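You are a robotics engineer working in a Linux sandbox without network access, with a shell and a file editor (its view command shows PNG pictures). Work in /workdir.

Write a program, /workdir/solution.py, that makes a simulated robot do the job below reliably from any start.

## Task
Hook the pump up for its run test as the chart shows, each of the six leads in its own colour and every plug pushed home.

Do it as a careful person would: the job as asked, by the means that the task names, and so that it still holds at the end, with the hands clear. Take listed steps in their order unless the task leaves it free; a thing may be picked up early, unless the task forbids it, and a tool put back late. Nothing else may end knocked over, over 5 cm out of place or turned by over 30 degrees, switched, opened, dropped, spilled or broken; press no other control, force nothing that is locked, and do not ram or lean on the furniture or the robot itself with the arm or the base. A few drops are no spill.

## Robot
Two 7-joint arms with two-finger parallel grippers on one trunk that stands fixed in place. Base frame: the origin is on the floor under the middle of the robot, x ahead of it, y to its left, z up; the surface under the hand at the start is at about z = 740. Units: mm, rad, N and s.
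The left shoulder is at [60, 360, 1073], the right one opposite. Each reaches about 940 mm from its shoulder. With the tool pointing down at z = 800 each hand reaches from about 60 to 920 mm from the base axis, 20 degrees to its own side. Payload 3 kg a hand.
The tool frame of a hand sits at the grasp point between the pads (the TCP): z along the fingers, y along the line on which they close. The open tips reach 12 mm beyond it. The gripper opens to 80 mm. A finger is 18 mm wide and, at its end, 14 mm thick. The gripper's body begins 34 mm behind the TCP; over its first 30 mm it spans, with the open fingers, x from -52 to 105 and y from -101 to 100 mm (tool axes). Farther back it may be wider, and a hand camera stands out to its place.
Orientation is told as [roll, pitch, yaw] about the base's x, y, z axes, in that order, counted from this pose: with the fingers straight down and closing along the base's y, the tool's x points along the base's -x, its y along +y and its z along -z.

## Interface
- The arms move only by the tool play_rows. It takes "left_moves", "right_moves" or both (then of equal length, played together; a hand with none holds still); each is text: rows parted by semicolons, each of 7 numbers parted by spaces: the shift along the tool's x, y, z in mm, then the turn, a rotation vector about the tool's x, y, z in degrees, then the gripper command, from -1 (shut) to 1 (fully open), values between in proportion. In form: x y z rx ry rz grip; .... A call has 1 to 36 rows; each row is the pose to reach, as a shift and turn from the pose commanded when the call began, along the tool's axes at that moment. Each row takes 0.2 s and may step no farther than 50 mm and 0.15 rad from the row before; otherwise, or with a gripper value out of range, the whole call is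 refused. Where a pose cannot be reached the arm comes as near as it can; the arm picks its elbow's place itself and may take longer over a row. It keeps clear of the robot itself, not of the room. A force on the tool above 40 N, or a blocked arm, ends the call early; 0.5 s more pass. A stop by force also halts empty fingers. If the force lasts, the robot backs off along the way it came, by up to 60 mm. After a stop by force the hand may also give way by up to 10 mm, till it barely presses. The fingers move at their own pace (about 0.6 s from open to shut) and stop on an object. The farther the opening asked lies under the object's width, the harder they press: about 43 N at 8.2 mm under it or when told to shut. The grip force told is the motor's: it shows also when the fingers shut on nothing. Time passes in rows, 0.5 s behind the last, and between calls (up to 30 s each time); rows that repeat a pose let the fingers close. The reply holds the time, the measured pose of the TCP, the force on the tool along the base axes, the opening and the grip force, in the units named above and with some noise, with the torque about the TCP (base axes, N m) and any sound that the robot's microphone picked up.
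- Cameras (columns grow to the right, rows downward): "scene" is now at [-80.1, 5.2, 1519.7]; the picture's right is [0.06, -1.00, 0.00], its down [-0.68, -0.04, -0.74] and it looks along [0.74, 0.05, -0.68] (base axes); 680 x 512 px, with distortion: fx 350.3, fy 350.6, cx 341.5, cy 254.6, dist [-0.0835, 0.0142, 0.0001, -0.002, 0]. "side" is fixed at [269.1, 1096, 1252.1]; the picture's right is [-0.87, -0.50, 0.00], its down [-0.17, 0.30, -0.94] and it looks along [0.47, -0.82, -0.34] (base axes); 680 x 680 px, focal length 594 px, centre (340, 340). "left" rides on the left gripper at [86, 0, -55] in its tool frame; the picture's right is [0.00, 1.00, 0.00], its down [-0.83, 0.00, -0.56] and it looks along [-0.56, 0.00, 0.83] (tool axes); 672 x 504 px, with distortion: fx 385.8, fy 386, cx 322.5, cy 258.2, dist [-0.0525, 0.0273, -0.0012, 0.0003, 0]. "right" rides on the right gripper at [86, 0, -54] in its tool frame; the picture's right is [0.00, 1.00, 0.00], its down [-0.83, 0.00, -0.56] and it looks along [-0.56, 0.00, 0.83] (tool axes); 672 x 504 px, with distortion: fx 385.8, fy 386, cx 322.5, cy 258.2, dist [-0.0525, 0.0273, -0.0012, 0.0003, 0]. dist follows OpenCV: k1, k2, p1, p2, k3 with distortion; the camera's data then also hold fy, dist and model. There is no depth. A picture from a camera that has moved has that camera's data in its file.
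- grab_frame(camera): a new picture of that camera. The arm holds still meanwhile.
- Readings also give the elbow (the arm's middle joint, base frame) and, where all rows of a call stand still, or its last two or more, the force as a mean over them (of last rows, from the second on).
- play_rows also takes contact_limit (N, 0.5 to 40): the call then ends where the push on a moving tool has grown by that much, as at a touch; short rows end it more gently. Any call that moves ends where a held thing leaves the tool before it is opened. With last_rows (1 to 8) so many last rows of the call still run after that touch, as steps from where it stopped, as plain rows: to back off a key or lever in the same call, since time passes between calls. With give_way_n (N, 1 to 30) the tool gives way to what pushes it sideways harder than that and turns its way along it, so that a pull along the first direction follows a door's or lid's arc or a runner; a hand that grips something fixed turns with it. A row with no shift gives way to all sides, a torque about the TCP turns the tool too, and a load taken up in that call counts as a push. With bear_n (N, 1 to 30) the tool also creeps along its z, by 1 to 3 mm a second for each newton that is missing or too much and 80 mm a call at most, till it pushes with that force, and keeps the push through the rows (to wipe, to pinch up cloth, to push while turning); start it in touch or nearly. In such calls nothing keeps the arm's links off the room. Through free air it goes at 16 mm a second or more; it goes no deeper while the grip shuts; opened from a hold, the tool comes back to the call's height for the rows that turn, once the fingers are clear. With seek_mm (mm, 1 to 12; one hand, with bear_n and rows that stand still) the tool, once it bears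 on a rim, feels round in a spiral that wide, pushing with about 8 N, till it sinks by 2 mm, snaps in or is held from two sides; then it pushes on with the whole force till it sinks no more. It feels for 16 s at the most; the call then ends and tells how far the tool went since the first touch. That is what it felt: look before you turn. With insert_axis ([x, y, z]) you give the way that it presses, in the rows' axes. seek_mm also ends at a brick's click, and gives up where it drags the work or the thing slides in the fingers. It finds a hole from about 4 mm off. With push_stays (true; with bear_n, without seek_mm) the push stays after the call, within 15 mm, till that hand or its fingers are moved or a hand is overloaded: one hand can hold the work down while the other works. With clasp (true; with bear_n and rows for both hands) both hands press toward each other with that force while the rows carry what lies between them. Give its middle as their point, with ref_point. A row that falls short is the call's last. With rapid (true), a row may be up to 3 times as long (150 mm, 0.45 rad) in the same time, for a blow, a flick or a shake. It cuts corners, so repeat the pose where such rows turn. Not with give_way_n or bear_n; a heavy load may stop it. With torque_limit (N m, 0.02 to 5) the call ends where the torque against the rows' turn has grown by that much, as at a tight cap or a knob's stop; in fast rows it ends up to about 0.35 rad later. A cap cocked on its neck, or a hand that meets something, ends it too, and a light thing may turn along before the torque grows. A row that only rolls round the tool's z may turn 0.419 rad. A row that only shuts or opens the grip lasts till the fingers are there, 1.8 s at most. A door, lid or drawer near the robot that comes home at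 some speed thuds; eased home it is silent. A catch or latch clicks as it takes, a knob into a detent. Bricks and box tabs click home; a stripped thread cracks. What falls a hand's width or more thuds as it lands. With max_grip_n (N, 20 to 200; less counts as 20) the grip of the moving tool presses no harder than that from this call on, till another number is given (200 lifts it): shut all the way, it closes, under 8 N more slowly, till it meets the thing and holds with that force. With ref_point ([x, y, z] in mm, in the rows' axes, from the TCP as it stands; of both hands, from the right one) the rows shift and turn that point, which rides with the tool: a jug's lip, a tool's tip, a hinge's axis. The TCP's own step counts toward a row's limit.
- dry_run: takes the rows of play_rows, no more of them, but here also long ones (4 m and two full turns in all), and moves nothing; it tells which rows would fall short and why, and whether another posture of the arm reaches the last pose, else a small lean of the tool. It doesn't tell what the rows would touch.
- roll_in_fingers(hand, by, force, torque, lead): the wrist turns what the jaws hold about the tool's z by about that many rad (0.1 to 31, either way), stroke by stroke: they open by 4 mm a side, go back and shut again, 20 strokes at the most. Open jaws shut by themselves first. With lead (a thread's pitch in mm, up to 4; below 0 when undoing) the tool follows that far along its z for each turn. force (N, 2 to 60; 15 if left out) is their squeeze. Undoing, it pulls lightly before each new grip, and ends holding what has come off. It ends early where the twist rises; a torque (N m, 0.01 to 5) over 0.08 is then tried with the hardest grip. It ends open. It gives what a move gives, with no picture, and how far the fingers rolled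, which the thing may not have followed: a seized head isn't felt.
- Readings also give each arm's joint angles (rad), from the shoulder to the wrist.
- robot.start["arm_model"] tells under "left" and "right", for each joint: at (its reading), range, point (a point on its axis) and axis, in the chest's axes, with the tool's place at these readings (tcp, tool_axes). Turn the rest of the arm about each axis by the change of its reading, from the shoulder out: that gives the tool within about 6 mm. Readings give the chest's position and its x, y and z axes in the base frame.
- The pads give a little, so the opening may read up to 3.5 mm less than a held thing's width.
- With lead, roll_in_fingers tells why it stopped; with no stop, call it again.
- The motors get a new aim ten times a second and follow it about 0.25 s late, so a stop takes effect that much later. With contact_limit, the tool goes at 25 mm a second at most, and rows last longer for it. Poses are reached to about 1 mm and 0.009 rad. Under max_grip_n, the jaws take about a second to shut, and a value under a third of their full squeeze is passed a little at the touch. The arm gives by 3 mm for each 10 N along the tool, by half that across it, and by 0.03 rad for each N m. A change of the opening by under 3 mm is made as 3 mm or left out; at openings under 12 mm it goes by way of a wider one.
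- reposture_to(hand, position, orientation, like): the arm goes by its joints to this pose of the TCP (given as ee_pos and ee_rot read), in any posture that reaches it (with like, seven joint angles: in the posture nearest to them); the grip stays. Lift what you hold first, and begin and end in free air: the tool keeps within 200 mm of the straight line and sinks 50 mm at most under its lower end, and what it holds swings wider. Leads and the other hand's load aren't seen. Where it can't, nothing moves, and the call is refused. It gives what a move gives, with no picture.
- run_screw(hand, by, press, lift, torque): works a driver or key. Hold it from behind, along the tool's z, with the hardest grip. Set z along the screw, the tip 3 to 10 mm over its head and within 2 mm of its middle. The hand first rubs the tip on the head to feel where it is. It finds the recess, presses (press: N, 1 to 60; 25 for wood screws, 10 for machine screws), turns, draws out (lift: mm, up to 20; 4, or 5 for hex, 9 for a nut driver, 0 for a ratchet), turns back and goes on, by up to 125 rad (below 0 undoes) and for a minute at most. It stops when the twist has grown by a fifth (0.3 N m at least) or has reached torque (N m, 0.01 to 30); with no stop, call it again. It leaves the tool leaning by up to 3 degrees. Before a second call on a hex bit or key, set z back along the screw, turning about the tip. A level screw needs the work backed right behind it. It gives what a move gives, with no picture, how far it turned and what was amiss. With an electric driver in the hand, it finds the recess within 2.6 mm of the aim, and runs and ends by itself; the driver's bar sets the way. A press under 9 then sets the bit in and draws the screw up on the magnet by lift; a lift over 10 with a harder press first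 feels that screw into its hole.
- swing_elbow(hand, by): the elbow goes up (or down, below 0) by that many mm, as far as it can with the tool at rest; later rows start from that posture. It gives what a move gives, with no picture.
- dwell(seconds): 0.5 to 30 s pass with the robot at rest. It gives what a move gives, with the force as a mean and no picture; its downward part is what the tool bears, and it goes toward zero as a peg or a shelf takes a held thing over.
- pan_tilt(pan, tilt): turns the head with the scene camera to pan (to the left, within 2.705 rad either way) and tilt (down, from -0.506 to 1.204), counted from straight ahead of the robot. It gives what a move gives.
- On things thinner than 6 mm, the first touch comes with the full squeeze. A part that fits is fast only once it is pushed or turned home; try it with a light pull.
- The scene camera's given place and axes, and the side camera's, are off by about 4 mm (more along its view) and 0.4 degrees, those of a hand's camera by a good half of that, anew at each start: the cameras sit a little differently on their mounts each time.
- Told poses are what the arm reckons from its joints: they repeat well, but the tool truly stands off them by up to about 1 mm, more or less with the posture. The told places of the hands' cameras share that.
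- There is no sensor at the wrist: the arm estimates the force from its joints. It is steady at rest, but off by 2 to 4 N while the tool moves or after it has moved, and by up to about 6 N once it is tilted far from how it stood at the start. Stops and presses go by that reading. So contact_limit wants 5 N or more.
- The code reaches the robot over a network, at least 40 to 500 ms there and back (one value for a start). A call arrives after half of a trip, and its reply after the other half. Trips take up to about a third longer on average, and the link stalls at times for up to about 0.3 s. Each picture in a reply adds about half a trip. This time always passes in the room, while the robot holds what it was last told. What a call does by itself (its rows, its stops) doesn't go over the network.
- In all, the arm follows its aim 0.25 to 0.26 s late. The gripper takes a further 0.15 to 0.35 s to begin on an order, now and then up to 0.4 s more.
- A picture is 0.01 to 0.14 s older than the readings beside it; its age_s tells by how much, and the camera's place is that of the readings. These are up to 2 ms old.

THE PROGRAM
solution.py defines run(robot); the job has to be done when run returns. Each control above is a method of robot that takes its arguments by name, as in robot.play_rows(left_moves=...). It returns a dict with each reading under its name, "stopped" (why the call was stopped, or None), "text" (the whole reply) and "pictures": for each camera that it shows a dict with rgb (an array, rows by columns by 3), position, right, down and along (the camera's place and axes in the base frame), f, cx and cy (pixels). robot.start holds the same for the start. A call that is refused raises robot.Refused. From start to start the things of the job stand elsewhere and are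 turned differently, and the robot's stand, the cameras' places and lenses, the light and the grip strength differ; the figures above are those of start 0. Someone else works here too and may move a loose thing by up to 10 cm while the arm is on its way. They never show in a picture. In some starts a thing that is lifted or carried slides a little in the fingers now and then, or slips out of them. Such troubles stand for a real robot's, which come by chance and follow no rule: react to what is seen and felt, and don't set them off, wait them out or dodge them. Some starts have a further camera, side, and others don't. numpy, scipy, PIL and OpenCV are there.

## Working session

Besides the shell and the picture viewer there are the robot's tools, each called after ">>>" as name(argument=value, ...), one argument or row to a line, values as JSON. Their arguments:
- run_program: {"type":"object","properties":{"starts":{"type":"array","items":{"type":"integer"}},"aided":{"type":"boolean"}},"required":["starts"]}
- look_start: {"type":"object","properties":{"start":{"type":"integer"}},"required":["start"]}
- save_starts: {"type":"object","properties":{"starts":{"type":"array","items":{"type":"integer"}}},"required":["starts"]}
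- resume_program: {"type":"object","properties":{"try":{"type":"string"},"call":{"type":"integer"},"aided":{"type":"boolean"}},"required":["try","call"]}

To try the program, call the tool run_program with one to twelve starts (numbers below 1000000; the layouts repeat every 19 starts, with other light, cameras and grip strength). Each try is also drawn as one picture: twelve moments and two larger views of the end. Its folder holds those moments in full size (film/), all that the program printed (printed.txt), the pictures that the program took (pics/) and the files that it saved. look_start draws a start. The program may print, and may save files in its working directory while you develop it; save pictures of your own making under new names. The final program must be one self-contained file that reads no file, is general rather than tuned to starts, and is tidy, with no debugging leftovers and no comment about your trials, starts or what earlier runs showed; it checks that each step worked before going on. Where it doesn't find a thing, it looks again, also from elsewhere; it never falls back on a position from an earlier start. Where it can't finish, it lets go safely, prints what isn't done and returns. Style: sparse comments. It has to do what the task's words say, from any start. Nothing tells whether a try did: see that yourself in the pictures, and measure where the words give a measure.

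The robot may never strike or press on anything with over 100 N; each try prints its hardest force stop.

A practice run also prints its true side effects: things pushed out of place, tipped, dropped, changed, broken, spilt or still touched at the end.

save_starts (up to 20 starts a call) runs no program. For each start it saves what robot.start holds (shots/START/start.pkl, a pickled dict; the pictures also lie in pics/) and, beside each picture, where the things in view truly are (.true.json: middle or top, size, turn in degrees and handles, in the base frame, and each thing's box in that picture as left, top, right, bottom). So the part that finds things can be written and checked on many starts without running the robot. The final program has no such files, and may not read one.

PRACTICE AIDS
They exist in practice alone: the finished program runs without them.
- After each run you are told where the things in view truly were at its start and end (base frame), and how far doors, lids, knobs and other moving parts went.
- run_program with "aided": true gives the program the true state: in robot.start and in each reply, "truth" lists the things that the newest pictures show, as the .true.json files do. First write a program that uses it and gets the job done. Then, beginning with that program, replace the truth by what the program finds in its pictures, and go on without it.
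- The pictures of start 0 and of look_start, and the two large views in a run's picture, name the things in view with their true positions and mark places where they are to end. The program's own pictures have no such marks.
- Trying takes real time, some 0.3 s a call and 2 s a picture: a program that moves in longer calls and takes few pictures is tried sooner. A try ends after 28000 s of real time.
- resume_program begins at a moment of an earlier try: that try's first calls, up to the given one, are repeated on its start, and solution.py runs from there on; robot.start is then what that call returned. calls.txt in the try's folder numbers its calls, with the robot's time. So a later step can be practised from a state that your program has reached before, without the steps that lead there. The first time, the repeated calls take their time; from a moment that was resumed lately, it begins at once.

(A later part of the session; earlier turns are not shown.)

```bash
cd /workdir && cat src/c_arm.py src/d_bench.py
```

```text
# ---------------------------------------------------------------- moving the arms

DEAD_HEADING = 137  # outward, degrees: a wrist can't turn through it


class Setback(Exception):
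    """A step did not work; the job goes on with a fresh look."""


def padded(way, length):
    return list(way) + [way[-1]] * (length - len(way))


def camera_over(x, y, z, pitch):
    R = tool_axes(0, pitch)
    return Pose(vec(x, y, z) - R @ CAMERA_AT, R)


class Arm:
    def __init__(self, arms, name):
        self.arms, self.name, self.side = arms, name, HANDS[name]
        self.aim, self.opening = self.pose, self.gap
        self.easy_joints = self.reading("joint angles")
        self.mount_error = np.zeros(3)

    def reading(self, key):
        return self.arms.readings[f"{self.name}_{key}"]

    @property
    def pose(self):
        R = Rotation.from_euler("xyz", self.reading("ee_rot")).as_matrix() @ TOOL_DOWN
        return self.arms.frame.inverse().then(Pose(vec(*self.reading("ee_pos")), R))

    @property
    def gap(self):
        return self.reading("finger_gap")

    @property
    def force(self):
        return vec(*self.reading("force")) @ self.arms.frame.R

    @property
    def rest(self):
        return self.arms.frame.inverse().then(camera_over(385, 450 * self.side, BENCH_Z + 400, 0))

    def look(self, reply=None):
        reply = reply or self.arms.robot.grab_frame(camera=self.name)
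        return View(reply["pictures"][self.name], self.arms.frame, self.pose, self.gap, self.mount_error)

    def calibrate(self, reply=None):
        """Finds how far the camera sits off its given place, from where it sees the pads."""
        view = self.look(reply)
        seen, share = align([view], pad_outline, self.pose, vec(3, 3, 3, 0.01, 0.01, 0.01), (24, 12, 5, 2))
        if share > 0.8:
            self.mount_error = self.mount_error - self.pose.local(seen.p)
        return share > 0.8

    def angles(self, pose):
        """Roll, pitch and yaw, the yaw counted the way round that the wrist goes."""
        roll, pitch, yaw = Rotation.from_matrix(pose.R @ TOOL_DOWN).as_euler("xyz", degrees=True)
        return vec(roll, pitch, self.side * (DEAD_HEADING - (DEAD_HEADING - self.side * yaw) % 360))

    def rows_along(self, way, step, turn=8):
        rows, last = [], self.aim
        for pose in way:
            shift, swing = pose.p - last.p, self.angles(pose) - self.angles(last)
            swing = wrap(swing) if abs(wrap(swing[2])) < 20 else swing
            count = int(np.ceil(max(np.linalg.norm(shift) / step, np.linalg.norm(swing) / turn, 1)))
            for share in np.arange(1, count + 1) / count:
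                R = Rotation.from_euler("xyz", self.angles(last) + share * swing, degrees=True).as_matrix()
                rows.append(Pose(last.p + share * shift, R @ TOOL_DOWN))
            last = pose
        return rows

    def text(self, rows):
        changes = [self.aim.change_to(row) for row in rows]
        for before, change in zip(changes, changes[1:]):
            if np.linalg.norm(change[3:] - before[3:]) > np.pi:
                change[3:] -= 2 * np.pi * unit(change[3:])
        grip = min(self.opening / 40 - 1, 1)
        return "; ".join(" ".join(f"{v:.3f}" for v in (*c[:3], *np.degrees(c[3:]), grip)) for c in changes)

    def can_go(self, way):
        """Whether the arm could follow this way with the other one at rest."""
        if any(abs(wrap(self.side * self.angles(pose)[2] - DEAD_HEADING)) < 9 for pose in way):
            return False
        idle = self.arms.other(self)
        aside = idle.rows_along([idle.rest], 400, 50)
        rows = [self.aim] * len(aside) + self.rows_along(way, 400, 50)
        reply = self.arms.robot.dry_run(**{f"{self.name}_moves": self.text(rows),
                                           f"{idle.name}_moves": idle.text(padded(aside, len(rows)))})
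        return f"{self.name} hand would fall short" not in reply

    def untwist(self, pose):
        """Goes by its joints to this pose, in an easy posture."""
        pose = self.arms.frame.then(pose)
        self.arms.call("reposture_to", hand=self.name, position=pose.p.tolist(), like=self.easy_joints,
                       orientation=Rotation.from_matrix(pose.R @ TOOL_DOWN).as_euler("xyz").tolist())
        self.aim = self.pose

    def is_at(self, pose):
        miss = pose.change_to(self.pose)
        return np.linalg.norm(miss[:3]) < 4 and np.linalg.norm(miss[3:]) < 0.05

    def move(self, *way, opening=None, step=45, **options):
        """Goes through these poses; returns why it stopped short of the last, or None."""
        self.opening = self.opening if opening is None else opening
        return self.arms.move({self: way or [self.aim]}, step, **options)

    def go(self, *way, **options):
        stopped = self.move(*way, **options)
        if stopped:
            raise Setback(stopped)

    def set_fingers(self, opening, **options):
        self.opening = opening
        self.arms.play({self: [self.aim]}, 45, **options)

    def touch_down(self, pose, beyond):
        """Sinks to this pose and feels a little beyond it; returns how far above it the hand came to rest."""
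        self.go(pose.moved((0, 0, 17)), pose.moved((0, 0, 8)), step=13)
        for limit in (5, 8):
            self.move(pose.moved((0, 0, -beyond)), step=1.3, contact_limit=limit)
            if self.pose.p[2] < pose.p[2] + 2.5:
                break
        return self.pose.p[2] - pose.p[2]


class Arms:
    def __init__(self, robot):
        self.robot, self.readings = robot, robot.start
        self.frame = ORIGIN
        self.snapped = False
        self.both = [Arm(self, name) for name in HANDS]

    def __iter__(self):
        return iter(self.both)

    def work_in(self, frame):
        """From now on poses and pictures are told in this frame."""
        self.frame = self.frame.then(frame)
        for arm in self:
            arm.aim = frame.inverse().then(arm.aim)

    def other(self, arm):
        return self.both[arm is self.both[0]]

    def call(self, tool, **arguments):
        self.readings = getattr(self.robot, tool)(**arguments)
        self.snapped |= "snap" in self.readings["text"]
        return self.readings["stopped"]

    def play(self, ways, step, **options):
        rows = {arm: arm.rows_along(way, step) for arm, way in ways.items()}
        length = max(map(len, rows.values()))
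        for first in range(0, length, 36):
            batch = {arm: padded(way, length)[first:first + 36] for arm, way in rows.items()}
            stopped = self.call("play_rows", **{f"{a.name}_moves": a.text(r) for a, r in batch.items()}, **options)
            for arm, played in batch.items():
                arm.aim = arm.pose if stopped or "bear_n" in options else played[-1]
            if stopped:
                return stopped
        return None

    def move(self, ways, step=45, **options):
        """Moves the hands through free air, or until they touch; returns why they stopped short, or None."""
        for _ in range(2):
            stopped = self.play(ways, step, **options)
            if stopped or "contact_limit" in options or "bear_n" in options:
                return stopped
            late = {}
            for arm, way in ways.items():
                if arm.is_at(arm.aim):
                    arm.aim = arm.aim.nudged(0.25 * arm.aim.change_to(arm.pose))
                else:
                    arm.aim, late[arm] = arm.pose, way[-1:]
            if not late:
                return None
            ways = late
        return "a hand fell short of its aim"


# ---------------------------------------------------------------- the bench from above (rig frame, 1 mm cells)

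MAP_FROM, MAP_SHAPE, MAP_Z = vec(-330, -640), (420, 1280), 4.0
CELLS = np.dstack([*(np.indices(MAP_SHAPE) + MAP_FROM[:, None, None]), np.full(MAP_SHAPE, MAP_Z)])
HUES = {"red": (1.8, 0.48, 0.43), "blue": (0.49, 0.92, 1.67), "green": (0.48, 1.35, 0.7), "yellow": (2, 1.6, 0.53)}
RIG_PARTS = [cuboid((0, BOX_DEPTH), (a, b), (0, h)) for a, b, h in BOXES] + [cuboid((4, BOX_DEPTH), (-312, 312), (0, 20))]


class Plug:
    """A loose plug: where it lies or its cord is lost from sight, where it belongs and how its cord runs."""

    def __init__(self, colour, pose, seen=True, unseen_cord=0, hanging=False):
        self.colour, self.pose, self.seen, self.unseen_cord, self.hanging = colour, pose, seen, unseen_cord, hanging
        self.socket = self.twin = self.other_end = self.anchored = self.course = self.grip = self.crowded = None

    @property
    def boot(self):
        return self.pose.at((BOOT_END, 0, 0))

    @property
    def near_boxes(self):
        """Whether it must be moved before leads hang over it."""
        return self.seen and self.pose.p[0] > -104 and self.grip is None

    @property
    def wedged(self):
        return self.near_boxes and self.pose.p[0] > -12 and abs(self.pose.p[1]) < 330

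    @property
    def exposure(self):
        """How surely other leads, once plugged in, would hem it in: from 0 to 1."""
        x, y = self.pose.p[0], abs(self.pose.p[1])
        return max((1 - ramp(y, 170, 320)) * (0.6 + 0.4 * ramp(x, -215, -190)), 0.7 * (x > -152 and y < 345))


def cell_of(points):
    cells = np.rint(np.asarray(points)[..., :2] - MAP_FROM).astype(int)
    return np.clip(cells[..., 0], 0, MAP_SHAPE[0] - 1), np.clip(cells[..., 1], 0, MAP_SHAPE[1] - 1)


def paint(layer, points, value):
    corners = np.clip(np.rint(points[:, :2] - MAP_FROM), -5000, 5000).astype(np.int32)[:, ::-1]
    cv2.fillConvexPoly(layer, cv2.convexHull(corners), value)


def grown(layer, radius):
    return cv2.dilate(layer, disc(2 * radius + 1))


def ramp(values, low, high):
    return np.clip((values - low) / (high - low), 0, 1)


def crisp(response, least):
    """1 inside things that give this response, 0 on their blurred fringe and elsewhere."""
    peak = grown(np.maximum(response, 1e-3), 4)
    return ramp(response / peak, 0.45, 0.7) * ramp(response, least, least + 0.12)


def seen_behind(view, points):
    """Where on the map this picture shows points that stand above it."""
    return view.eye + (points - view.eye) * (view.eye[2] - MAP_Z) / np.maximum(view.eye[2] - points[:, 2:], 1)


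def from_above(view, things):
    """The picture's log colours on the map's cells, and the cells that these things leave in sight."""
    uv = view.project(CELLS)
    hidden = np.zeros(MAP_SHAPE, np.uint8)
    for part in things + [view.tool.at(part) for part in finger_parts(view.gap)]:
        paint(hidden, seen_behind(view, part), 1)
    colours = np.log(sample(cv2.GaussianBlur(view.rgb, (0, 0), 0.6), uv) + 10)
    return colours, view.shows(uv) & (grown(hidden, 1) == 0)


def find_front_edge(views):
    """The x of the bench's front edge, from its brown facing; None where it doesn't show."""
    profiles = []
    for view in views:
        colours, seen = from_above(view, [])
        brown = np.ma.array(colours[..., 0] - colours[..., 2], mask=~seen)[:200, 240:-240]
        profiles.append(np.ma.median(brown[:-5] - brown[5:], axis=1).filled(0))
    drop = ndimage.uniform_filter1d(np.mean(profiles, 0), 3)
    return MAP_FROM[0] + np.argmax(drop) + 4 if drop.max() > 0.1 else None


def find_fixtures(views):
    """Cells behind the leads or beside the bench that show something large, such as the chart."""
    found = np.zeros(MAP_SHAPE, np.uint8)
    for view in views:
        colours, seen = from_above(view, RIG_PARTS)
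        tint = colours - np.median(colours[seen & (CELLS[..., 0] > -220)], axis=0)
        odd = seen & (tint.mean(2) + 2 * np.ptp(tint, axis=2) > 0.4) & (CELLS[..., 0] > -150)
        odd = cv2.morphologyEx(odd.astype(np.uint8), cv2.MORPH_OPEN, disc(7))
        found |= cv2.morphologyEx(cv2.morphologyEx(odd, cv2.MORPH_CLOSE, disc(13)), cv2.MORPH_OPEN, disc(27))
    count, labels, stats, _ = cv2.connectedComponentsWithStats(grown(found, 12))
    fixtures = np.zeros(MAP_SHAPE, np.uint8)
    for k in range(1, count):
        if stats[k, cv2.CC_STAT_AREA] > 5000:
            outline = CELLS[(labels == k) & (found > 0)]
            paint(fixtures, np.vstack([outline, outline + (400, 0, 0)]), 1)
    return grown(fixtures, 3) > 0


class Survey:
    """What lies where on the bench: a score for each colour in each cell, and the loose plugs."""

    def __init__(self, views, fixtures, edge, plugged):
        self.edge, self.plugged, self.on_bench = edge, plugged, CELLS[..., 0] > edge + 3
        standing = [mouth_of(socket) + cuboid((-44, 0), (-9, 9), (-8, 8)) for socket in plugged]
        tint, nearest = np.zeros((*MAP_SHAPE, 3), np.float32), np.full(MAP_SHAPE, np.inf)
        self.views, self.source = views, np.zeros(MAP_SHAPE, int)
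        for k, view in enumerate(views):
            colours, seen = from_above(view, RIG_PARTS + standing)
            seen &= ~fixtures & (CELLS[..., 0] > edge - 18)
            if not seen.any():
                continue
            distance = np.where(seen, np.linalg.norm(CELLS - view.eye, axis=2), np.inf)
            better = distance < nearest
            tint[better] = (colours - self.background(colours, seen))[better]
            nearest[better], self.source[better] = distance[better], k
        self.seen = np.isfinite(nearest)
        light = tint.mean(2)
        hues = np.log(list(HUES.values()))
        along = (tint - light[..., None]) @ unit(hues - hues.mean(1, keepdims=True)).T.astype(np.float32)
        grey = 1 - ramp(along.max(2), 0.15, 0.35)
        self.scores = {name: crisp(along[..., k], 0.2) * (along.argmax(2) == k) for k, name in enumerate(HUES)}
        self.scores["white"] = crisp(light, 0.2) * grey
        self.scores["black"] = crisp(-light, 0.35) * grey
        self.dim = ramp(-light, 0.08, 0.28) * grey
        self.brass = (crisp(along[..., 3], 0.15) * (along[..., 3] > 0.8 * along.max(2))).astype(np.float32)

    @staticmethod
    def background(colours, seen):
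        coarse, known = colours[2::5, 2::5], seen[2::5, 2::5]
        coarse = np.where(known[..., None], coarse, np.median(colours[seen], axis=0))
        smooth = cv2.medianBlur((coarse * 45).astype(np.uint8), 13).astype(np.float32) / 45
        return cv2.resize(cv2.GaussianBlur(smooth, (0, 0), 1.5), MAP_SHAPE[::-1])

    def view_of(self, place):
        return self.views[self.source[cell_of(place)]]

    def likeness(self, colour, places, yaws):
        """How much like a plug of this colour each place and heading looks."""
        own = self.scores[colour]
        body, pin_weight = (self.dim, 1.0) if colour == "black" else (own, 0.5)
        c, s = np.cos(yaws), np.sin(yaws)

        def mean(layer, xs, ys):
            x, y = (grid.reshape(-1, 1) for grid in np.meshgrid(xs, ys))
            offsets = np.stack([x * c - y * s, x * s + y * c], -1)
            return layer[cell_of(places[:, None, None, :2] + offsets)].mean(1)

        along = range(-12, 13, 3)
        filled = np.minimum(mean(body, along, (-4.5, -2.5)), mean(body, along, (2.5, 4.5)))
        pin = mean(self.brass, range(18, 29, 2), (-1, 0, 1)) - mean(self.brass, (35, 39), (-1, 1))
        spill = mean(own, (-10, 0, 10), (-11, 11)) + mean(own, (19, 23, 27), (-6, 6)) + mean(own, (-19, -25), (-7, 7))
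        tail = mean(self.dim, (-17, -19), (-1, 1)) + mean(own, (-26, -29, -32), (-1, 0, 1))
        return (1.5 - pin_weight) * filled + pin_weight * pin + 0.25 * (tail - spill)

    def find_plugs(self, colour, count):
        body = self.dim if colour == "black" else self.scores[colour]
        likely = cv2.filter2D(body.astype(np.float32), -1, disc(11) / disc(11).sum()) > 0.6
        if colour == "black":
            _, labels, stats, _ = cv2.connectedComponentsWithStats((self.brass > 0.5).astype(np.uint8))
            self.brass[grown((stats[:, 2:4].max(1) > 30)[labels].astype(np.uint8) * (labels > 0), 1) > 0] = 0
            likely &= cv2.dilate(self.brass, np.ones((41, 41))) > 0.8
        places, yaws = CELLS[::2, ::2][likely[::2, ::2]][:3000], np.radians(np.arange(0, 360, 6))
        plugs = []
        for _ in range(count + 3):
            likeness = self.likeness(colour, places, yaws) if len(places) and len(plugs) < count else np.zeros(1)
            if likeness.max() < 1.1:
                break
            at, yaw = np.unravel_index(likeness.argmax(), likeness.shape)
            pose = Pose(vec(*places[at, :2], BODY_FLAT), turned(np.degrees(yaws[yaw])))
            spread = vec(3, 2, 0.01, 0.01, 0.01, 5)
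            fitted, share = align([self.view_of(pose.p)], plug_outline(colour), pose, spread, (4, 2.5, 2))
            self.notes.append((colour, round(float(likeness.max()), 2), round(share, 2)))  #dev
            if likeness.max() + share > 1.65:
                plugs.append(Plug(colour, fitted if share > 0.4 else pose))
                paint(self.brass, plugs[-1].pose.at(cuboid((-16, 33), (-7, 7), (0,))), 0)
            near = np.abs(pose.local(places))
            places = places[(near[:, 0] > 24) | (near[:, 1] > 9)]
        return plugs

    def trace(self, colour, start, end=None):
        """The cord's course, a point each mm, from near start to near end or to as far as it shows."""
        own = ((self.scores[colour] > 0.4) & self.on_bench)[::2, ::2]
        passable = grown(own.astype(np.uint8), 7) > 0
        points, on_cord = CELLS[::2, ::2][passable], own[passable]
        if not on_cord.any():
            return np.zeros((0, 3))
        pairs = KDTree(points).query_pairs(4.6, output_type="ndarray")
        length = np.linalg.norm(points[pairs[:, 0]] - points[pairs[:, 1]], axis=1)
        cost = length * np.where(on_cord[pairs].all(1), 1, 6)
        graph = sparse.coo_matrix((cost, pairs.T), shape=(len(points),) * 2)

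        def nearest(place, among):
            return np.argmin(np.where(among, np.linalg.norm(points[:, :2] - place[:2], axis=1), np.inf))

        distance, before = dijkstra(graph, directed=False, indices=nearest(start, on_cord), return_predecessors=True)
        found = on_cord & np.isfinite(distance)
        course = [np.argmax(np.where(found, distance, -1)) if end is None else nearest(end, found)]
        while before[course[-1]] >= 0:
            course.append(before[course[-1]])
        course = ndimage.gaussian_filter1d(points[course[::-1]], 1.5, axis=0, mode="nearest")
        along = np.append(0, np.cumsum(np.linalg.norm(np.diff(course, axis=0), axis=1)))
        return np.stack([np.interp(np.arange(along[-1] + 1), along, values) for values in course.T], 1)

    def lost_end(self, colour, start):
        """Stands for a plug that doesn't show: where its cord, followed from start, is lost from sight."""
        course = self.trace(colour, start)
        if len(course) < 60:
            return []
        ahead, hanging = unit(course[-1] - course[-12]), course[-1, 0] < self.edge + 15
        pose = Pose(course[-1] - BOOT_END * ahead, turned(heading(ahead)))
        return [Plug(colour, pose, False, np.clip(CORD_LENGTH - len(course), 0, 330 if hanging else 100), hanging)]

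    def loose_ends(self, colour):
        """The plugs of this lead that aren't in their sockets yet, from left to right."""
        free = [socket for socket in CHART[colour] if socket not in self.plugged]
        plugs = self.find_plugs(colour, len(free))
        ends = [mouth_of(socket) + (-40, 0, 0) for socket in CHART[colour] if socket in self.plugged]
        ends += [plug.boot for plug in plugs]
        if len(plugs) < len(free):
            ends = ends or list(self.trace(colour, vec(-120, 0, 0))[-1:])
            plugs += self.lost_end(colour, ends[0]) if ends else []
        plugs.sort(key=lambda plug: -plug.pose.p[1])
        for plug, socket in zip(plugs, free):
            plug.socket, plug.anchored = socket, len(free) == 1
            plug.twin = next((other for other in plugs if other is not plug), None)
            plug.other_end = plug.twin.boot if plug.twin else ends[0]
            plug.course = self.trace(colour, plug.other_end, plug.boot)
        return plugs

    def burden(self, plug):
        """How much the cords that lie over its own would be disturbed if this plug were lifted."""
        cells = cell_of(plug.course)
        others = np.max([score[cells] for name, score in self.scores.items() if name != plug.colour], 0)
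        hidden = (others > 0.5) & (self.scores[plug.colour][cells] < 0.3)
        crossings = np.flatnonzero(hidden[1:] & ~hidden[:-1])
        return np.sum((crossings[np.diff(crossings, prepend=-99) > 15] / CORD_LENGTH) ** 2)

    notes = []  #dev
```

```bash
cd /workdir && cat src/e_grips.py src/f_hands.py src/z_dev.py
```

```text
# ---------------------------------------------------------------- where a hand has room

SIDE_OPENING, END_OPENING = 20.0, 37.0
END_REACH = PAD_TIP + BOOT_RADIUS - 0.2
CLEAR, ON_A_CORD = 1.5, 4.6  # how deep a hand may reach into the map of heights


def grid(x, y, z):
    return cuboid(np.atleast_1d(x), np.atleast_1d(y), np.atleast_1d(z))


def fingertip_points(opening, closed):
    """The fingertips' lower surface, swept from open to closed, in tool axes."""
    across = np.arange(closed / 2 + 2, opening / 2 + FINGER_THICK + 0.1, 2)
    across = np.append(across, -across)
    return np.vstack([grid((9, 7, 4, 0, -4, -9), across, PAD_TIP), grid((9, -9), across, (8, 3, -4))])


def hand_points(opening):
    """The rest of the hand's lower surface: finger roots, body, rear block, camera and wrist."""
    roots = [grid((-11, 11), side * (opening / 2 + out), z) for side in (1, -1) for out, z in ((20, -14), (27, -25))]
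    body = grid((-19, 19), np.linspace(-101, 101, 30), (-37, -65))
    block = [grid(x, (-16, 0, 16), z) for x, z in ((-30, -45.5), (-38, -45.5), (-46, -45.5), (-53, -45.5), (-53, -84))]
    camera = [grid(x, np.linspace(-15, 15, 5), z) for x, z in ((74, -62), (83, -56), (92.5, -50), (99, -58), (110, -72))]
    wrist = [ring(z, radius, 24)[:, ::-1] for z, radius in ((-115, 84), (-150, 84), (-200, 60), (-260, 60))]
    return np.vstack([*roots, body, *block, *camera, *wrist])


def tip_height(pitch):
    """How high the TCP is when the fingertips stand on the bench."""
    return PAD_HALF * np.sin(np.radians(pitch)) + PAD_TIP * np.cos(np.radians(pitch))


class SideGrip(namedtuple("SideGrip", "turn pitch back")):
    """Along the plug, on the sides of its body, back mm behind its middle."""
    opening, closed, squeeze, gaps = SIDE_OPENING, 2 * BODY_RADIUS + 2, 200, (9.5, 14.5)

    def on(self, plug):
        yaw = heading(plug.R[:, 0])
        place = plug.p - self.back * toward(yaw)
        return Pose(vec(*place[:2], tip_height(self.pitch)), tool_axes(yaw + self.turn, self.pitch))


class CordGrip(SideGrip):
    """On the cord, just behind the plug."""
    opening, closed, squeeze, gaps = 17.0, 11.0, 25, (0.8, 5)


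class EndGrip(namedtuple("EndGrip", "turn pitch offset")):
    """Across the plug, on the ends of its body above pin and boot: works close to the boxes."""
    opening, closed, squeeze, gaps = END_OPENING, 2 * BODY_HALF, 25, (24, 31)

    def on(self, plug):
        R = tool_axes(heading(plug.R[:, 0]) + self.turn, self.pitch)
        return Pose(plug.p - R @ vec(self.offset, 0, END_REACH), R)


# Grips to plug in with. The tester is tall enough to meet the hand's rear block, unless the hand leans back further.
PLUGGING_GRIPS = [SideGrip(0, 29, 8), SideGrip(0, 26, 8)]
TESTER_GRIPS = [SideGrip(0, 33, 11), SideGrip(0, 30, 8), SideGrip(0, 27, 10)]

# Grips that only carry.
END_GRIPS = [EndGrip(side * 90 + skew, pitch, offset) for skew in (0, -6, 6, -12, 12)
             for pitch, offset in ((30, 4), (31, 0), (34, -3), (35.3, -5)) for side in (1, -1)]
TOP_GRIPS = [SideGrip(turn, pitch, back) for back in (0, -7, 7, -13, 13) for pitch in (0, 22) for turn in (0, 180)]
CORD_GRIPS = [CordGrip(turn, pitch, 33) for pitch in (0, 22) for turn in (0, 180)]


def square(grip):
    return grip._replace(turn=90 * round(grip.turn / 90))


def footprint(pose, margin=0.0):
    return pose.at(grid((BOOT_END - margin, PIN_TIP + margin), (-BODY_RADIUS - margin, BODY_RADIUS + margin), 0))


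class Room:
    """The heights of what stands and lies on the bench."""

    def __init__(self, survey, plugs, plugged, fixtures):
        self.survey, self.plugs = survey, plugs
        tall = np.where(fixtures, 300, 0).astype(np.float32)
        for part in RIG_PARTS[::-1]:
            paint(tall, part, part[:, 2].max())
        for socket in plugged:
            paint(tall, mouth_of(socket) + grid((-48, -1), (-8, 8), 0), SOCKET_Z + 7)
        self.tall = np.where(grown(tall, 1) > 0, grown(tall, 1) + 3, 0)
        self.cords = {colour: (score > 0.5) & survey.on_bench for colour, score in survey.scores.items()}
        beside_others = grown(np.any([self.cords[c] for c in COLOURS if c != "black"], 0).astype(np.uint8), 2)
        self.cords["black"] &= (beside_others == 0) & (grown(self.tall, 7) < 100)

    def heights(self, without_plug=None, without_cord=None):
        low = np.any([cells for colour, cells in self.cords.items() if colour != without_cord], 0)
        low = low.astype(np.float32) * 2 * CORD_RADIUS
        if without_plug:
            own = np.zeros(MAP_SHAPE, np.uint8)
            paint(own, footprint(without_plug.pose, 4), 1)
            low[(own > 0) & (self.cords[without_plug.colour] | self.cords["black"])] = 0
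            paint(low, without_plug.pose.at(grid((10, PIN_TIP + 3), (-4, 4), 0)), 0)
        for plug in self.plugs:
            if plug is not without_plug:
                paint(low, plug.pose.at(grid((BOOT_END, PIN_TIP), (-2, 2), 0)), 9)
                paint(low, plug.pose.at(grid((-BODY_HALF, BODY_HALF), (-6, 6), 0)), 2 * BODY_FLAT)
        return np.maximum(low, self.tall)

    @staticmethod
    def intrusion(heights, tool, opening, closed):
        """How deep (mm) the hand in this pose reaches into things."""
        points = tool.at(np.vstack([fingertip_points(opening, closed), hand_points(opening)]))
        under = heights[cell_of(points)]
        depth = np.sort(np.where(under > 0, under - points[:, 2], 0))
        return max(depth[-2], depth[-1] - 4, 0)

    def passable(self, rows):
        return all(self.intrusion(self.tall, row, END_OPENING, 0) == 0 for row in rows)

    def grips_for(self, pose, grips, heights, allowed=CLEAR):
        return [g for g in grips if self.intrusion(heights, g.on(pose), g.opening, g.closed) < allowed]

    def best_grip(self, plug, grips):
        """The first of these grips that has room at this plug, if any, and whether cords lie in its way."""
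        heights = self.heights(plug)
        for allowed in () if self.covered(plug) else (CLEAR, ON_A_CORD):
            for grip in self.grips_for(plug.pose, grips, heights, allowed):
                return grip, allowed > CLEAR
        return None, True

    def pinches(self, plug):
        """Places along the plug's cord and hand poses that have room to pinch it there, from the plug back."""
        heights, course = self.heights(None, plug.colour), plug.course
        along = len(course) - 16
        while along > 30:
            found = False
            if course[along, 0] > self.survey.edge + 14 and self.cords[plug.colour][cell_of(course[along])]:
                yaw = heading(course[along + 7] - course[along - 7])
                for turn, pitch in ((0, 0), (180, 0), (0, 22), (180, 22), (30, 20), (-30, 20), (150, 20), (-150, 20)):
                    tool = Pose(vec(*course[along, :2], tip_height(pitch)), tool_axes(yaw + turn, pitch))
                    if self.intrusion(heights, tool, CordGrip.opening + 3, 0) < CLEAR:
                        found = True
                        yield along, tool
            along -= 40 if found else 5

    def covered(self, plug):
        """Whether another lead's cord lies across the plug's body."""
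        top = plug.pose.at(grid(np.arange(-12, 13), (-2, 0, 2), BODY_FLAT / 2))
        cells = cell_of(seen_behind(self.survey.view_of(plug.pose.p), top))
        shown = {colour: score[cells] > 0.5 for colour, score in self.survey.scores.items()}
        return any(np.sum(there & ~shown[plug.colour]) > 6 for there in shown.values())

    def crowding(self, heights, places, ahead):
        """A cost for each of these places and directions, by how near other things would be to a plug there."""
        to_cord, to_plug = (ndimage.distance_transform_edt(heights < level) for level in (1, 8))
        along = places[:, None] + np.arange(-24, 31, 6)[:, None] * ahead[:, None]
        return (0.16 * np.maximum(30 - to_cord[cell_of(along[:, :7])].min(1), 0)
                + 0.4 * np.maximum(30 - to_plug[cell_of(along)].min(1), 0) + 9 * ~self.survey.seen[cell_of(places)])


# ---------------------------------------------------------------- handling a plug

CARRY_X, CARRY_Z, CARRY_STEP = -118.0, 92.0, 18
HOME_DEPTH = PIN_TIP - BODY_HALF - 0.5
ARM_STIFFNESS, ARM_STIFFNESS_ACROSS = 3.2, 6.0  # N/mm
ROCKING = [(0, pitch, yaw) for pitch, yaw in ((2, 0), (3.5, 0), (0, 0), (-3.5, 0), (0, 0), (0, 2), (0, -2), (0, 0), (0, 0))]


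def hover_over(tool):
    return [tool.moved((-15, 0, 165)), tool.moved((-12, 0, 50))]


def look_closely(arm, plug):
    """The plug's pose from the hand that hovers over it."""
    view = arm.look()
    offsets = (0, 0, 0, 0), (4, 0, 0, 0), (-4, 0, 0, 0), (0, 0, 3, 0), (0, 0, 2, np.radians(30))
    guesses = [plug.pose.nudged(vec(*offset, 0, 0)) for offset in offsets]
    pose, share = best_fit(view, plug.colour, guesses, vec(2, 2, 1.3, 6, 3, 3), (12, 6, 3, 2))
    note("close", keep("close", view=view, pose=pose, colour=plug.colour), pose, share, plug.pose.local(pose.p))  #dev
    if share < (0.4 if plug.colour == "black" else 0.45):
        raise Setback("the plug isn't where it was seen")
    return pose


def holds(arm, grip):
    return grip.gaps[0] < arm.gap < grip.gaps[1]


def take(arm, plug, grip, above_cords=False):
    """Grips the plug that the hand hovers over; returns its pose in the hand."""
    pose = look_closely(arm, plug)
    rest = arm.touch_down(grip.on(pose), 3 if isinstance(grip, EndGrip) else 4)
    if above_cords and rest < 2.2:
        arm.go(arm.pose.moved((0, 0, 3)))
    arm.set_fingers(0, max_grip_n=grip.squeeze)
    note("took", grip, "rest", rest, "z", arm.pose.p[2] - grip.on(pose).p[2], "gap", arm.gap, "above" * above_cords)  #dev
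    if not holds(arm, grip):
        raise Setback("the fingers didn't close on the plug")
    return arm.pose.inverse().then(pose)


def take_cord(arm, colour, tool):
    """Pinches the cord that the hand hovers over, near this pose."""
    view = arm.look()
    shifts = np.arange(-16, 17)[:, None] * tool.R[:, 1]
    strip = vec(*tool.p[:2], CORD_RADIUS + 1) + np.arange(-4, 5)[:, None] * np.cross(tool.R[:, 1], UP)
    profile = sample(view.feature(colour), view.project(shifts[:, None] + strip)).mean(1)
    ridge = ndimage.uniform_filter1d(profile - np.median(profile), 3) * (1 - np.linalg.norm(shifts, axis=1) / 30)
    note("cord", keep("cord", view=view, tool=tool, colour=colour), ridge.max(), ridge.argmax() - 16)  #dev
    if ridge.max() < 0.08:
        raise Setback("the cord isn't where it was seen")
    arm.touch_down(tool.moved(shifts[ridge.argmax()]), 4)
    arm.set_fingers(0, max_grip_n=CordGrip.squeeze)
    note("pinched", arm.pose.p[2] - tool.p[2], arm.gap)  #dev
    if not holds(arm, CordGrip):
        raise Setback("the fingers didn't close on the cord")


def way_by_cord(plug, along, tool, place):
    """From the pinch on a cord up till its plug dangles, over this place, and down so that the plug lies over."""
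    tail, ahead = len(plug.course) - along + plug.unseen_cord - BOOT_END, place.R[:, 0]
    R = turned(heading(ahead) - heading(plug.course[along + 7] - plug.course[along - 7])) @ tool.R
    lift, leash = (tail + 35) * UP, along - 10 if plug.anchored else np.inf
    way = [tool.moved(lift), Pose(place.p - min(tail, 45) * ahead + lift, R),
           Pose(place.p - (20 + 0.6 * tail) * ahead + 20 * UP, R)]
    slack = [min(leash - np.linalg.norm(pose.p - plug.other_end), 0) for pose in way]
    return [tool.moved(35 * UP)] + [pose.moved(s * unit(pose.p - plug.other_end)) for pose, s in zip(way, slack)]


def put_down(arm, pose, opening):
    arm.go(pose.moved((0, 0, 35)), step=CARRY_STEP)
    arm.touch_down(pose, 1)
    arm.set_fingers(opening)
    arm.go(arm.aim.moved((0, 0, 25)), arm.aim.moved((-12, 0, 90)))


def see_in_hand(arm, view, colour, held, anew):
    """The pose of the gripped plug in the hand, or None if the picture doesn't show it well."""
    if not holds(arm, SideGrip):
        raise Setback("the plug slipped out")
    pose = view.tool.then(held)
    guesses = [pose]
    if anew:
        across = view.tool.R[:, 1]
        level = turned(heading(across) - 90, np.degrees(np.arcsin(pose.R[2, 0])), 30 if arm.gap < 11.4 else 0)
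        pose = Pose(pose.p - across * view.tool.local(pose.p)[1], level)
        pivot = pose.at((-8, 0, 0))
        guesses = [pose.swung(pivot, -np.radians(tilt) * across).moved((0, 0, drop))
                   for drop in (0, -2.5) for tilt in (0, 7, -7, 14)]
    if colour == "black":
        pose, share = fit_black_from_behind(view, pose)
    else:
        pose, share = best_fit(view, colour, guesses, vec(1, 0.5, 1.2, 4, 4, 1.2), (7, 4, 2, 2))
    note("held", keep("held", view=view, pose=pose, colour=colour), pose, share, "gap", arm.gap, truth_near(arm.arms, colour, pose.p))  #dev
    return view.tool.inverse().then(pose) if share > (0.55 if colour == "black" else 0.42) else None


def sits_well(held):
    return held is not None and 19 < pitch_of(lined_up(held, np.zeros(3), 0)) < 42


def lined_up(held, mouth, depth):
    """The tool pose that has the held plug's pin on the socket's axis, this deep."""
    R = tool_axes(0, 30)
    axis = R @ held.R[:, 0]
    R = turned(0, -np.degrees(np.arcsin(axis[2]))) @ turned(-heading(axis)) @ R
    return Pose(mouth + (depth, 0, 0) - R @ held.at((PIN_TIP, 0, 0)), R)


def pitch_of(tool):
    return np.degrees(np.arcsin(np.clip(-tool.R[2, 0], -1, 1)))


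def depth_allowed(held, socket):
    """How deep the pin can go before the hand itself would meet the box."""
    points = lined_up(held, mouth_of(socket), 0).at(np.vstack([hand_points(14), fingertip_points(14, 10)]))
    return -points[points[:, 2] < box_of(socket)[2] + 2, 0].max() - 1.5


def depth_in_socket(view, colour, mouth):
    """How deep the picture shows a plug in this socket, and how well it bears that out."""
    guesses = [Pose(mouth + (depth - PIN_TIP, 0, 0), turned(0, 0, roll)) for depth in (HOME_DEPTH, 11, 6) for roll in (0, 30)]
    pose, share = best_fit(view, colour, guesses, vec(2.5, 1, 0.2, 10, 1, 2), (5, 3, 2))
    return pose.at((PIN_TIP, 0, 0))[0] - mouth[0], share


class Push:
    """Pushing a held plug into its socket."""

    def __init__(self, arm, held, mouth):
        self.arm, self.held, self.mouth = arm, held, mouth
        self.free_force = arm.force[0]
        arm.arms.snapped = False

    @property
    def depth(self):
        return self.arm.pose.then(self.held).at((PIN_TIP, 0, 0))[0] - self.mouth[0]

    @property
    def force(self):
        return self.free_force - self.arm.force[0]

    def to(self, depth, limit):
        self.arm.move(self.arm.aim.moved((depth - self.depth - max(self.force, 0) / ARM_STIFFNESS, 0, 0)),
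                      step=1.6, contact_limit=limit)
        note("push", depth, limit, "->", self.depth, "F", self.force, "snap", self.arm.arms.snapped)  #dev

    def bear(self, force, turns=((0, 0, 0),) * 9, **options):
        """Bears on the plug with this force, turning it about the socket's mouth by these angles."""
        start = self.arm.aim
        self.arm.move(*(start.swung(self.mouth, turn) for turn in np.radians(turns)),
                      bear_n=force, insert_axis=start.R[0].tolist(), **options)
        note("bear", force, options, "->", self.depth, "F", self.force, self.arm.force, "snap", self.arm.arms.snapped)  #dev

    def start(self, depth):
        """Gets the pin into the hole; tells whether it is in."""
        self.to(depth, 9)
        if 1 < self.depth < depth - 4:
            self.bear(9, ROCKING)
        return self.depth > 4.5

    def finish(self):
        """Pushes the plug home, harder and harder till it snaps in or slides in the fingers."""
        self.to(HOME_DEPTH + 5, 30)
        for force in (14, 22, 30):
            if not self.arm.arms.snapped and self.force < force - 3 and self.depth < HOME_DEPTH + 2.5:
                self.bear(force, give_way_n=2)
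        if not self.arm.arms.snapped and self.depth < HOME_DEPTH - 2:
            self.bear(24, ROCKING)
        return self.arm.arms.snapped

    def let_go(self):
        ease = max(self.force - 5, 0) / ARM_STIFFNESS
        if ease:
            self.arm.arms.play({self.arm: [self.arm.aim.moved((-ease, 0, 0))]}, 45)
        self.arm.set_fingers(SIDE_OPENING)
        self.arm.aim = self.arm.pose


def press_home(arm, mouth, depth):
    """Takes a deep grip on a plug in its socket and pushes; tells whether it snapped in, None if there is no plug."""
    plug = Pose(mouth + (depth - PIN_TIP, 0, 0), np.eye(3))
    tool = Pose(plug.p + (-5.5, 0, 3), tool_axes(0, 38))
    arm.go(tool.moved((-3, 0, 7)), tool, opening=SIDE_OPENING, step=15)
    push = Push(arm, arm.pose.inverse().then(plug), mouth)
    free = arm.force
    arm.set_fingers(0, max_grip_n=SideGrip.squeeze)
    note("regrip", depth, arm.gap, arm.force - free)  #dev
    snapped = None
    if holds(arm, SideGrip):
        arm.go(arm.aim.moved(np.clip((arm.force - free) * (0, 1, 1) / ARM_STIFFNESS_ACROSS, -3, 3)))
        snapped = push.finish()
    push.let_go()
    return snapped


def back_away(arm):
    arm.go(arm.aim.moved((-8, 0, 14)), arm.aim.moved((-35, 0, 70)), step=25)




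import pickle, time, os
_T0 = time.time(); _N = [0]; _ARMS = []
def _vd(v):
    d = dict(v.__dict__); d['features'] = {}; d['rgb'] = d['rgb'].astype(np.uint8); d['tool'] = tuple(d['tool']); return d
def _plain(x):
    if isinstance(x, View): return ('View', _vd(x))
    if isinstance(x, Pose): return ('Pose', tuple(x))
    if isinstance(x, (list, tuple)): return [_plain(y) for y in x]
    if isinstance(x, dict): return {k: _plain(y) for k, y in x.items()}
    return x
def keep(tag, **things):
    _N[0] += 1
    pickle.dump(_plain(things), open(f'{_N[0]:03d}_{tag}.pkl', 'wb'))
    return _N[0]
def ypr(R):
    r = Rotation.from_matrix(R).as_euler('xyz', degrees=True); return np.array([r[2], -r[1], r[0]]).round(1)
def _fmt(x):
    if isinstance(x, Pose): return f'{x.p.round(1).tolist()}{ypr(x.R).tolist()}'
    if isinstance(x, np.ndarray): return str(x.round(1).tolist())
    if isinstance(x, (float, np.floating)): return f'{x:.2f}'
    return str(x)
_LOG = open('log.txt', 'a', buffering=1)
_CALLS = [0]
def note(*things):
    t = _ARMS[0].readings['time_s'] if _ARMS else 0
    _LOG.write(f'[{t:.0f}s c{_CALLS[0]}] ' + ' '.join(map(_fmt, things)) + '\n')
class Spy:
    def __init__(s, robot): s.robot, s.start, s.Refused, s.truth = robot, robot.start, robot.Refused, None
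    def __getattr__(s, name):
        def call(**kw):
            r = getattr(s.robot, name)(**kw); _CALLS[0] += 1
            if r.get('stopped') and 'as much as was asked' not in r['stopped']: note('   STOP', r['stopped'][:200])
            for l in r['text'].split('\n'):
                if l.startswith('heard') and 'snap' not in l: note('  ', l[:80])
            if name == 'dry_run' and 'would fall short' in r['text']: note('   dry:', ' | '.join(l[:150] for l in r['text'].split('\n') if 'fall short' in l))
            if r.get('truth'): s.truth = r['truth']
            return r
        return call
def truth_near(arms, colour, p):
    T = [x for x in (arms.robot.truth or []) if x['name'] == colour + ' test plug']
    if not T: return ''
    x = min(T, key=lambda x: np.linalg.norm(arms.frame.local(x['centre']) - p))
    return f"TRUTH {arms.frame.local(x['centre']).round(1).tolist()} yaw {x['yaw']} tilt {x['tilt']} {x.get('foot_top_z')}"
```

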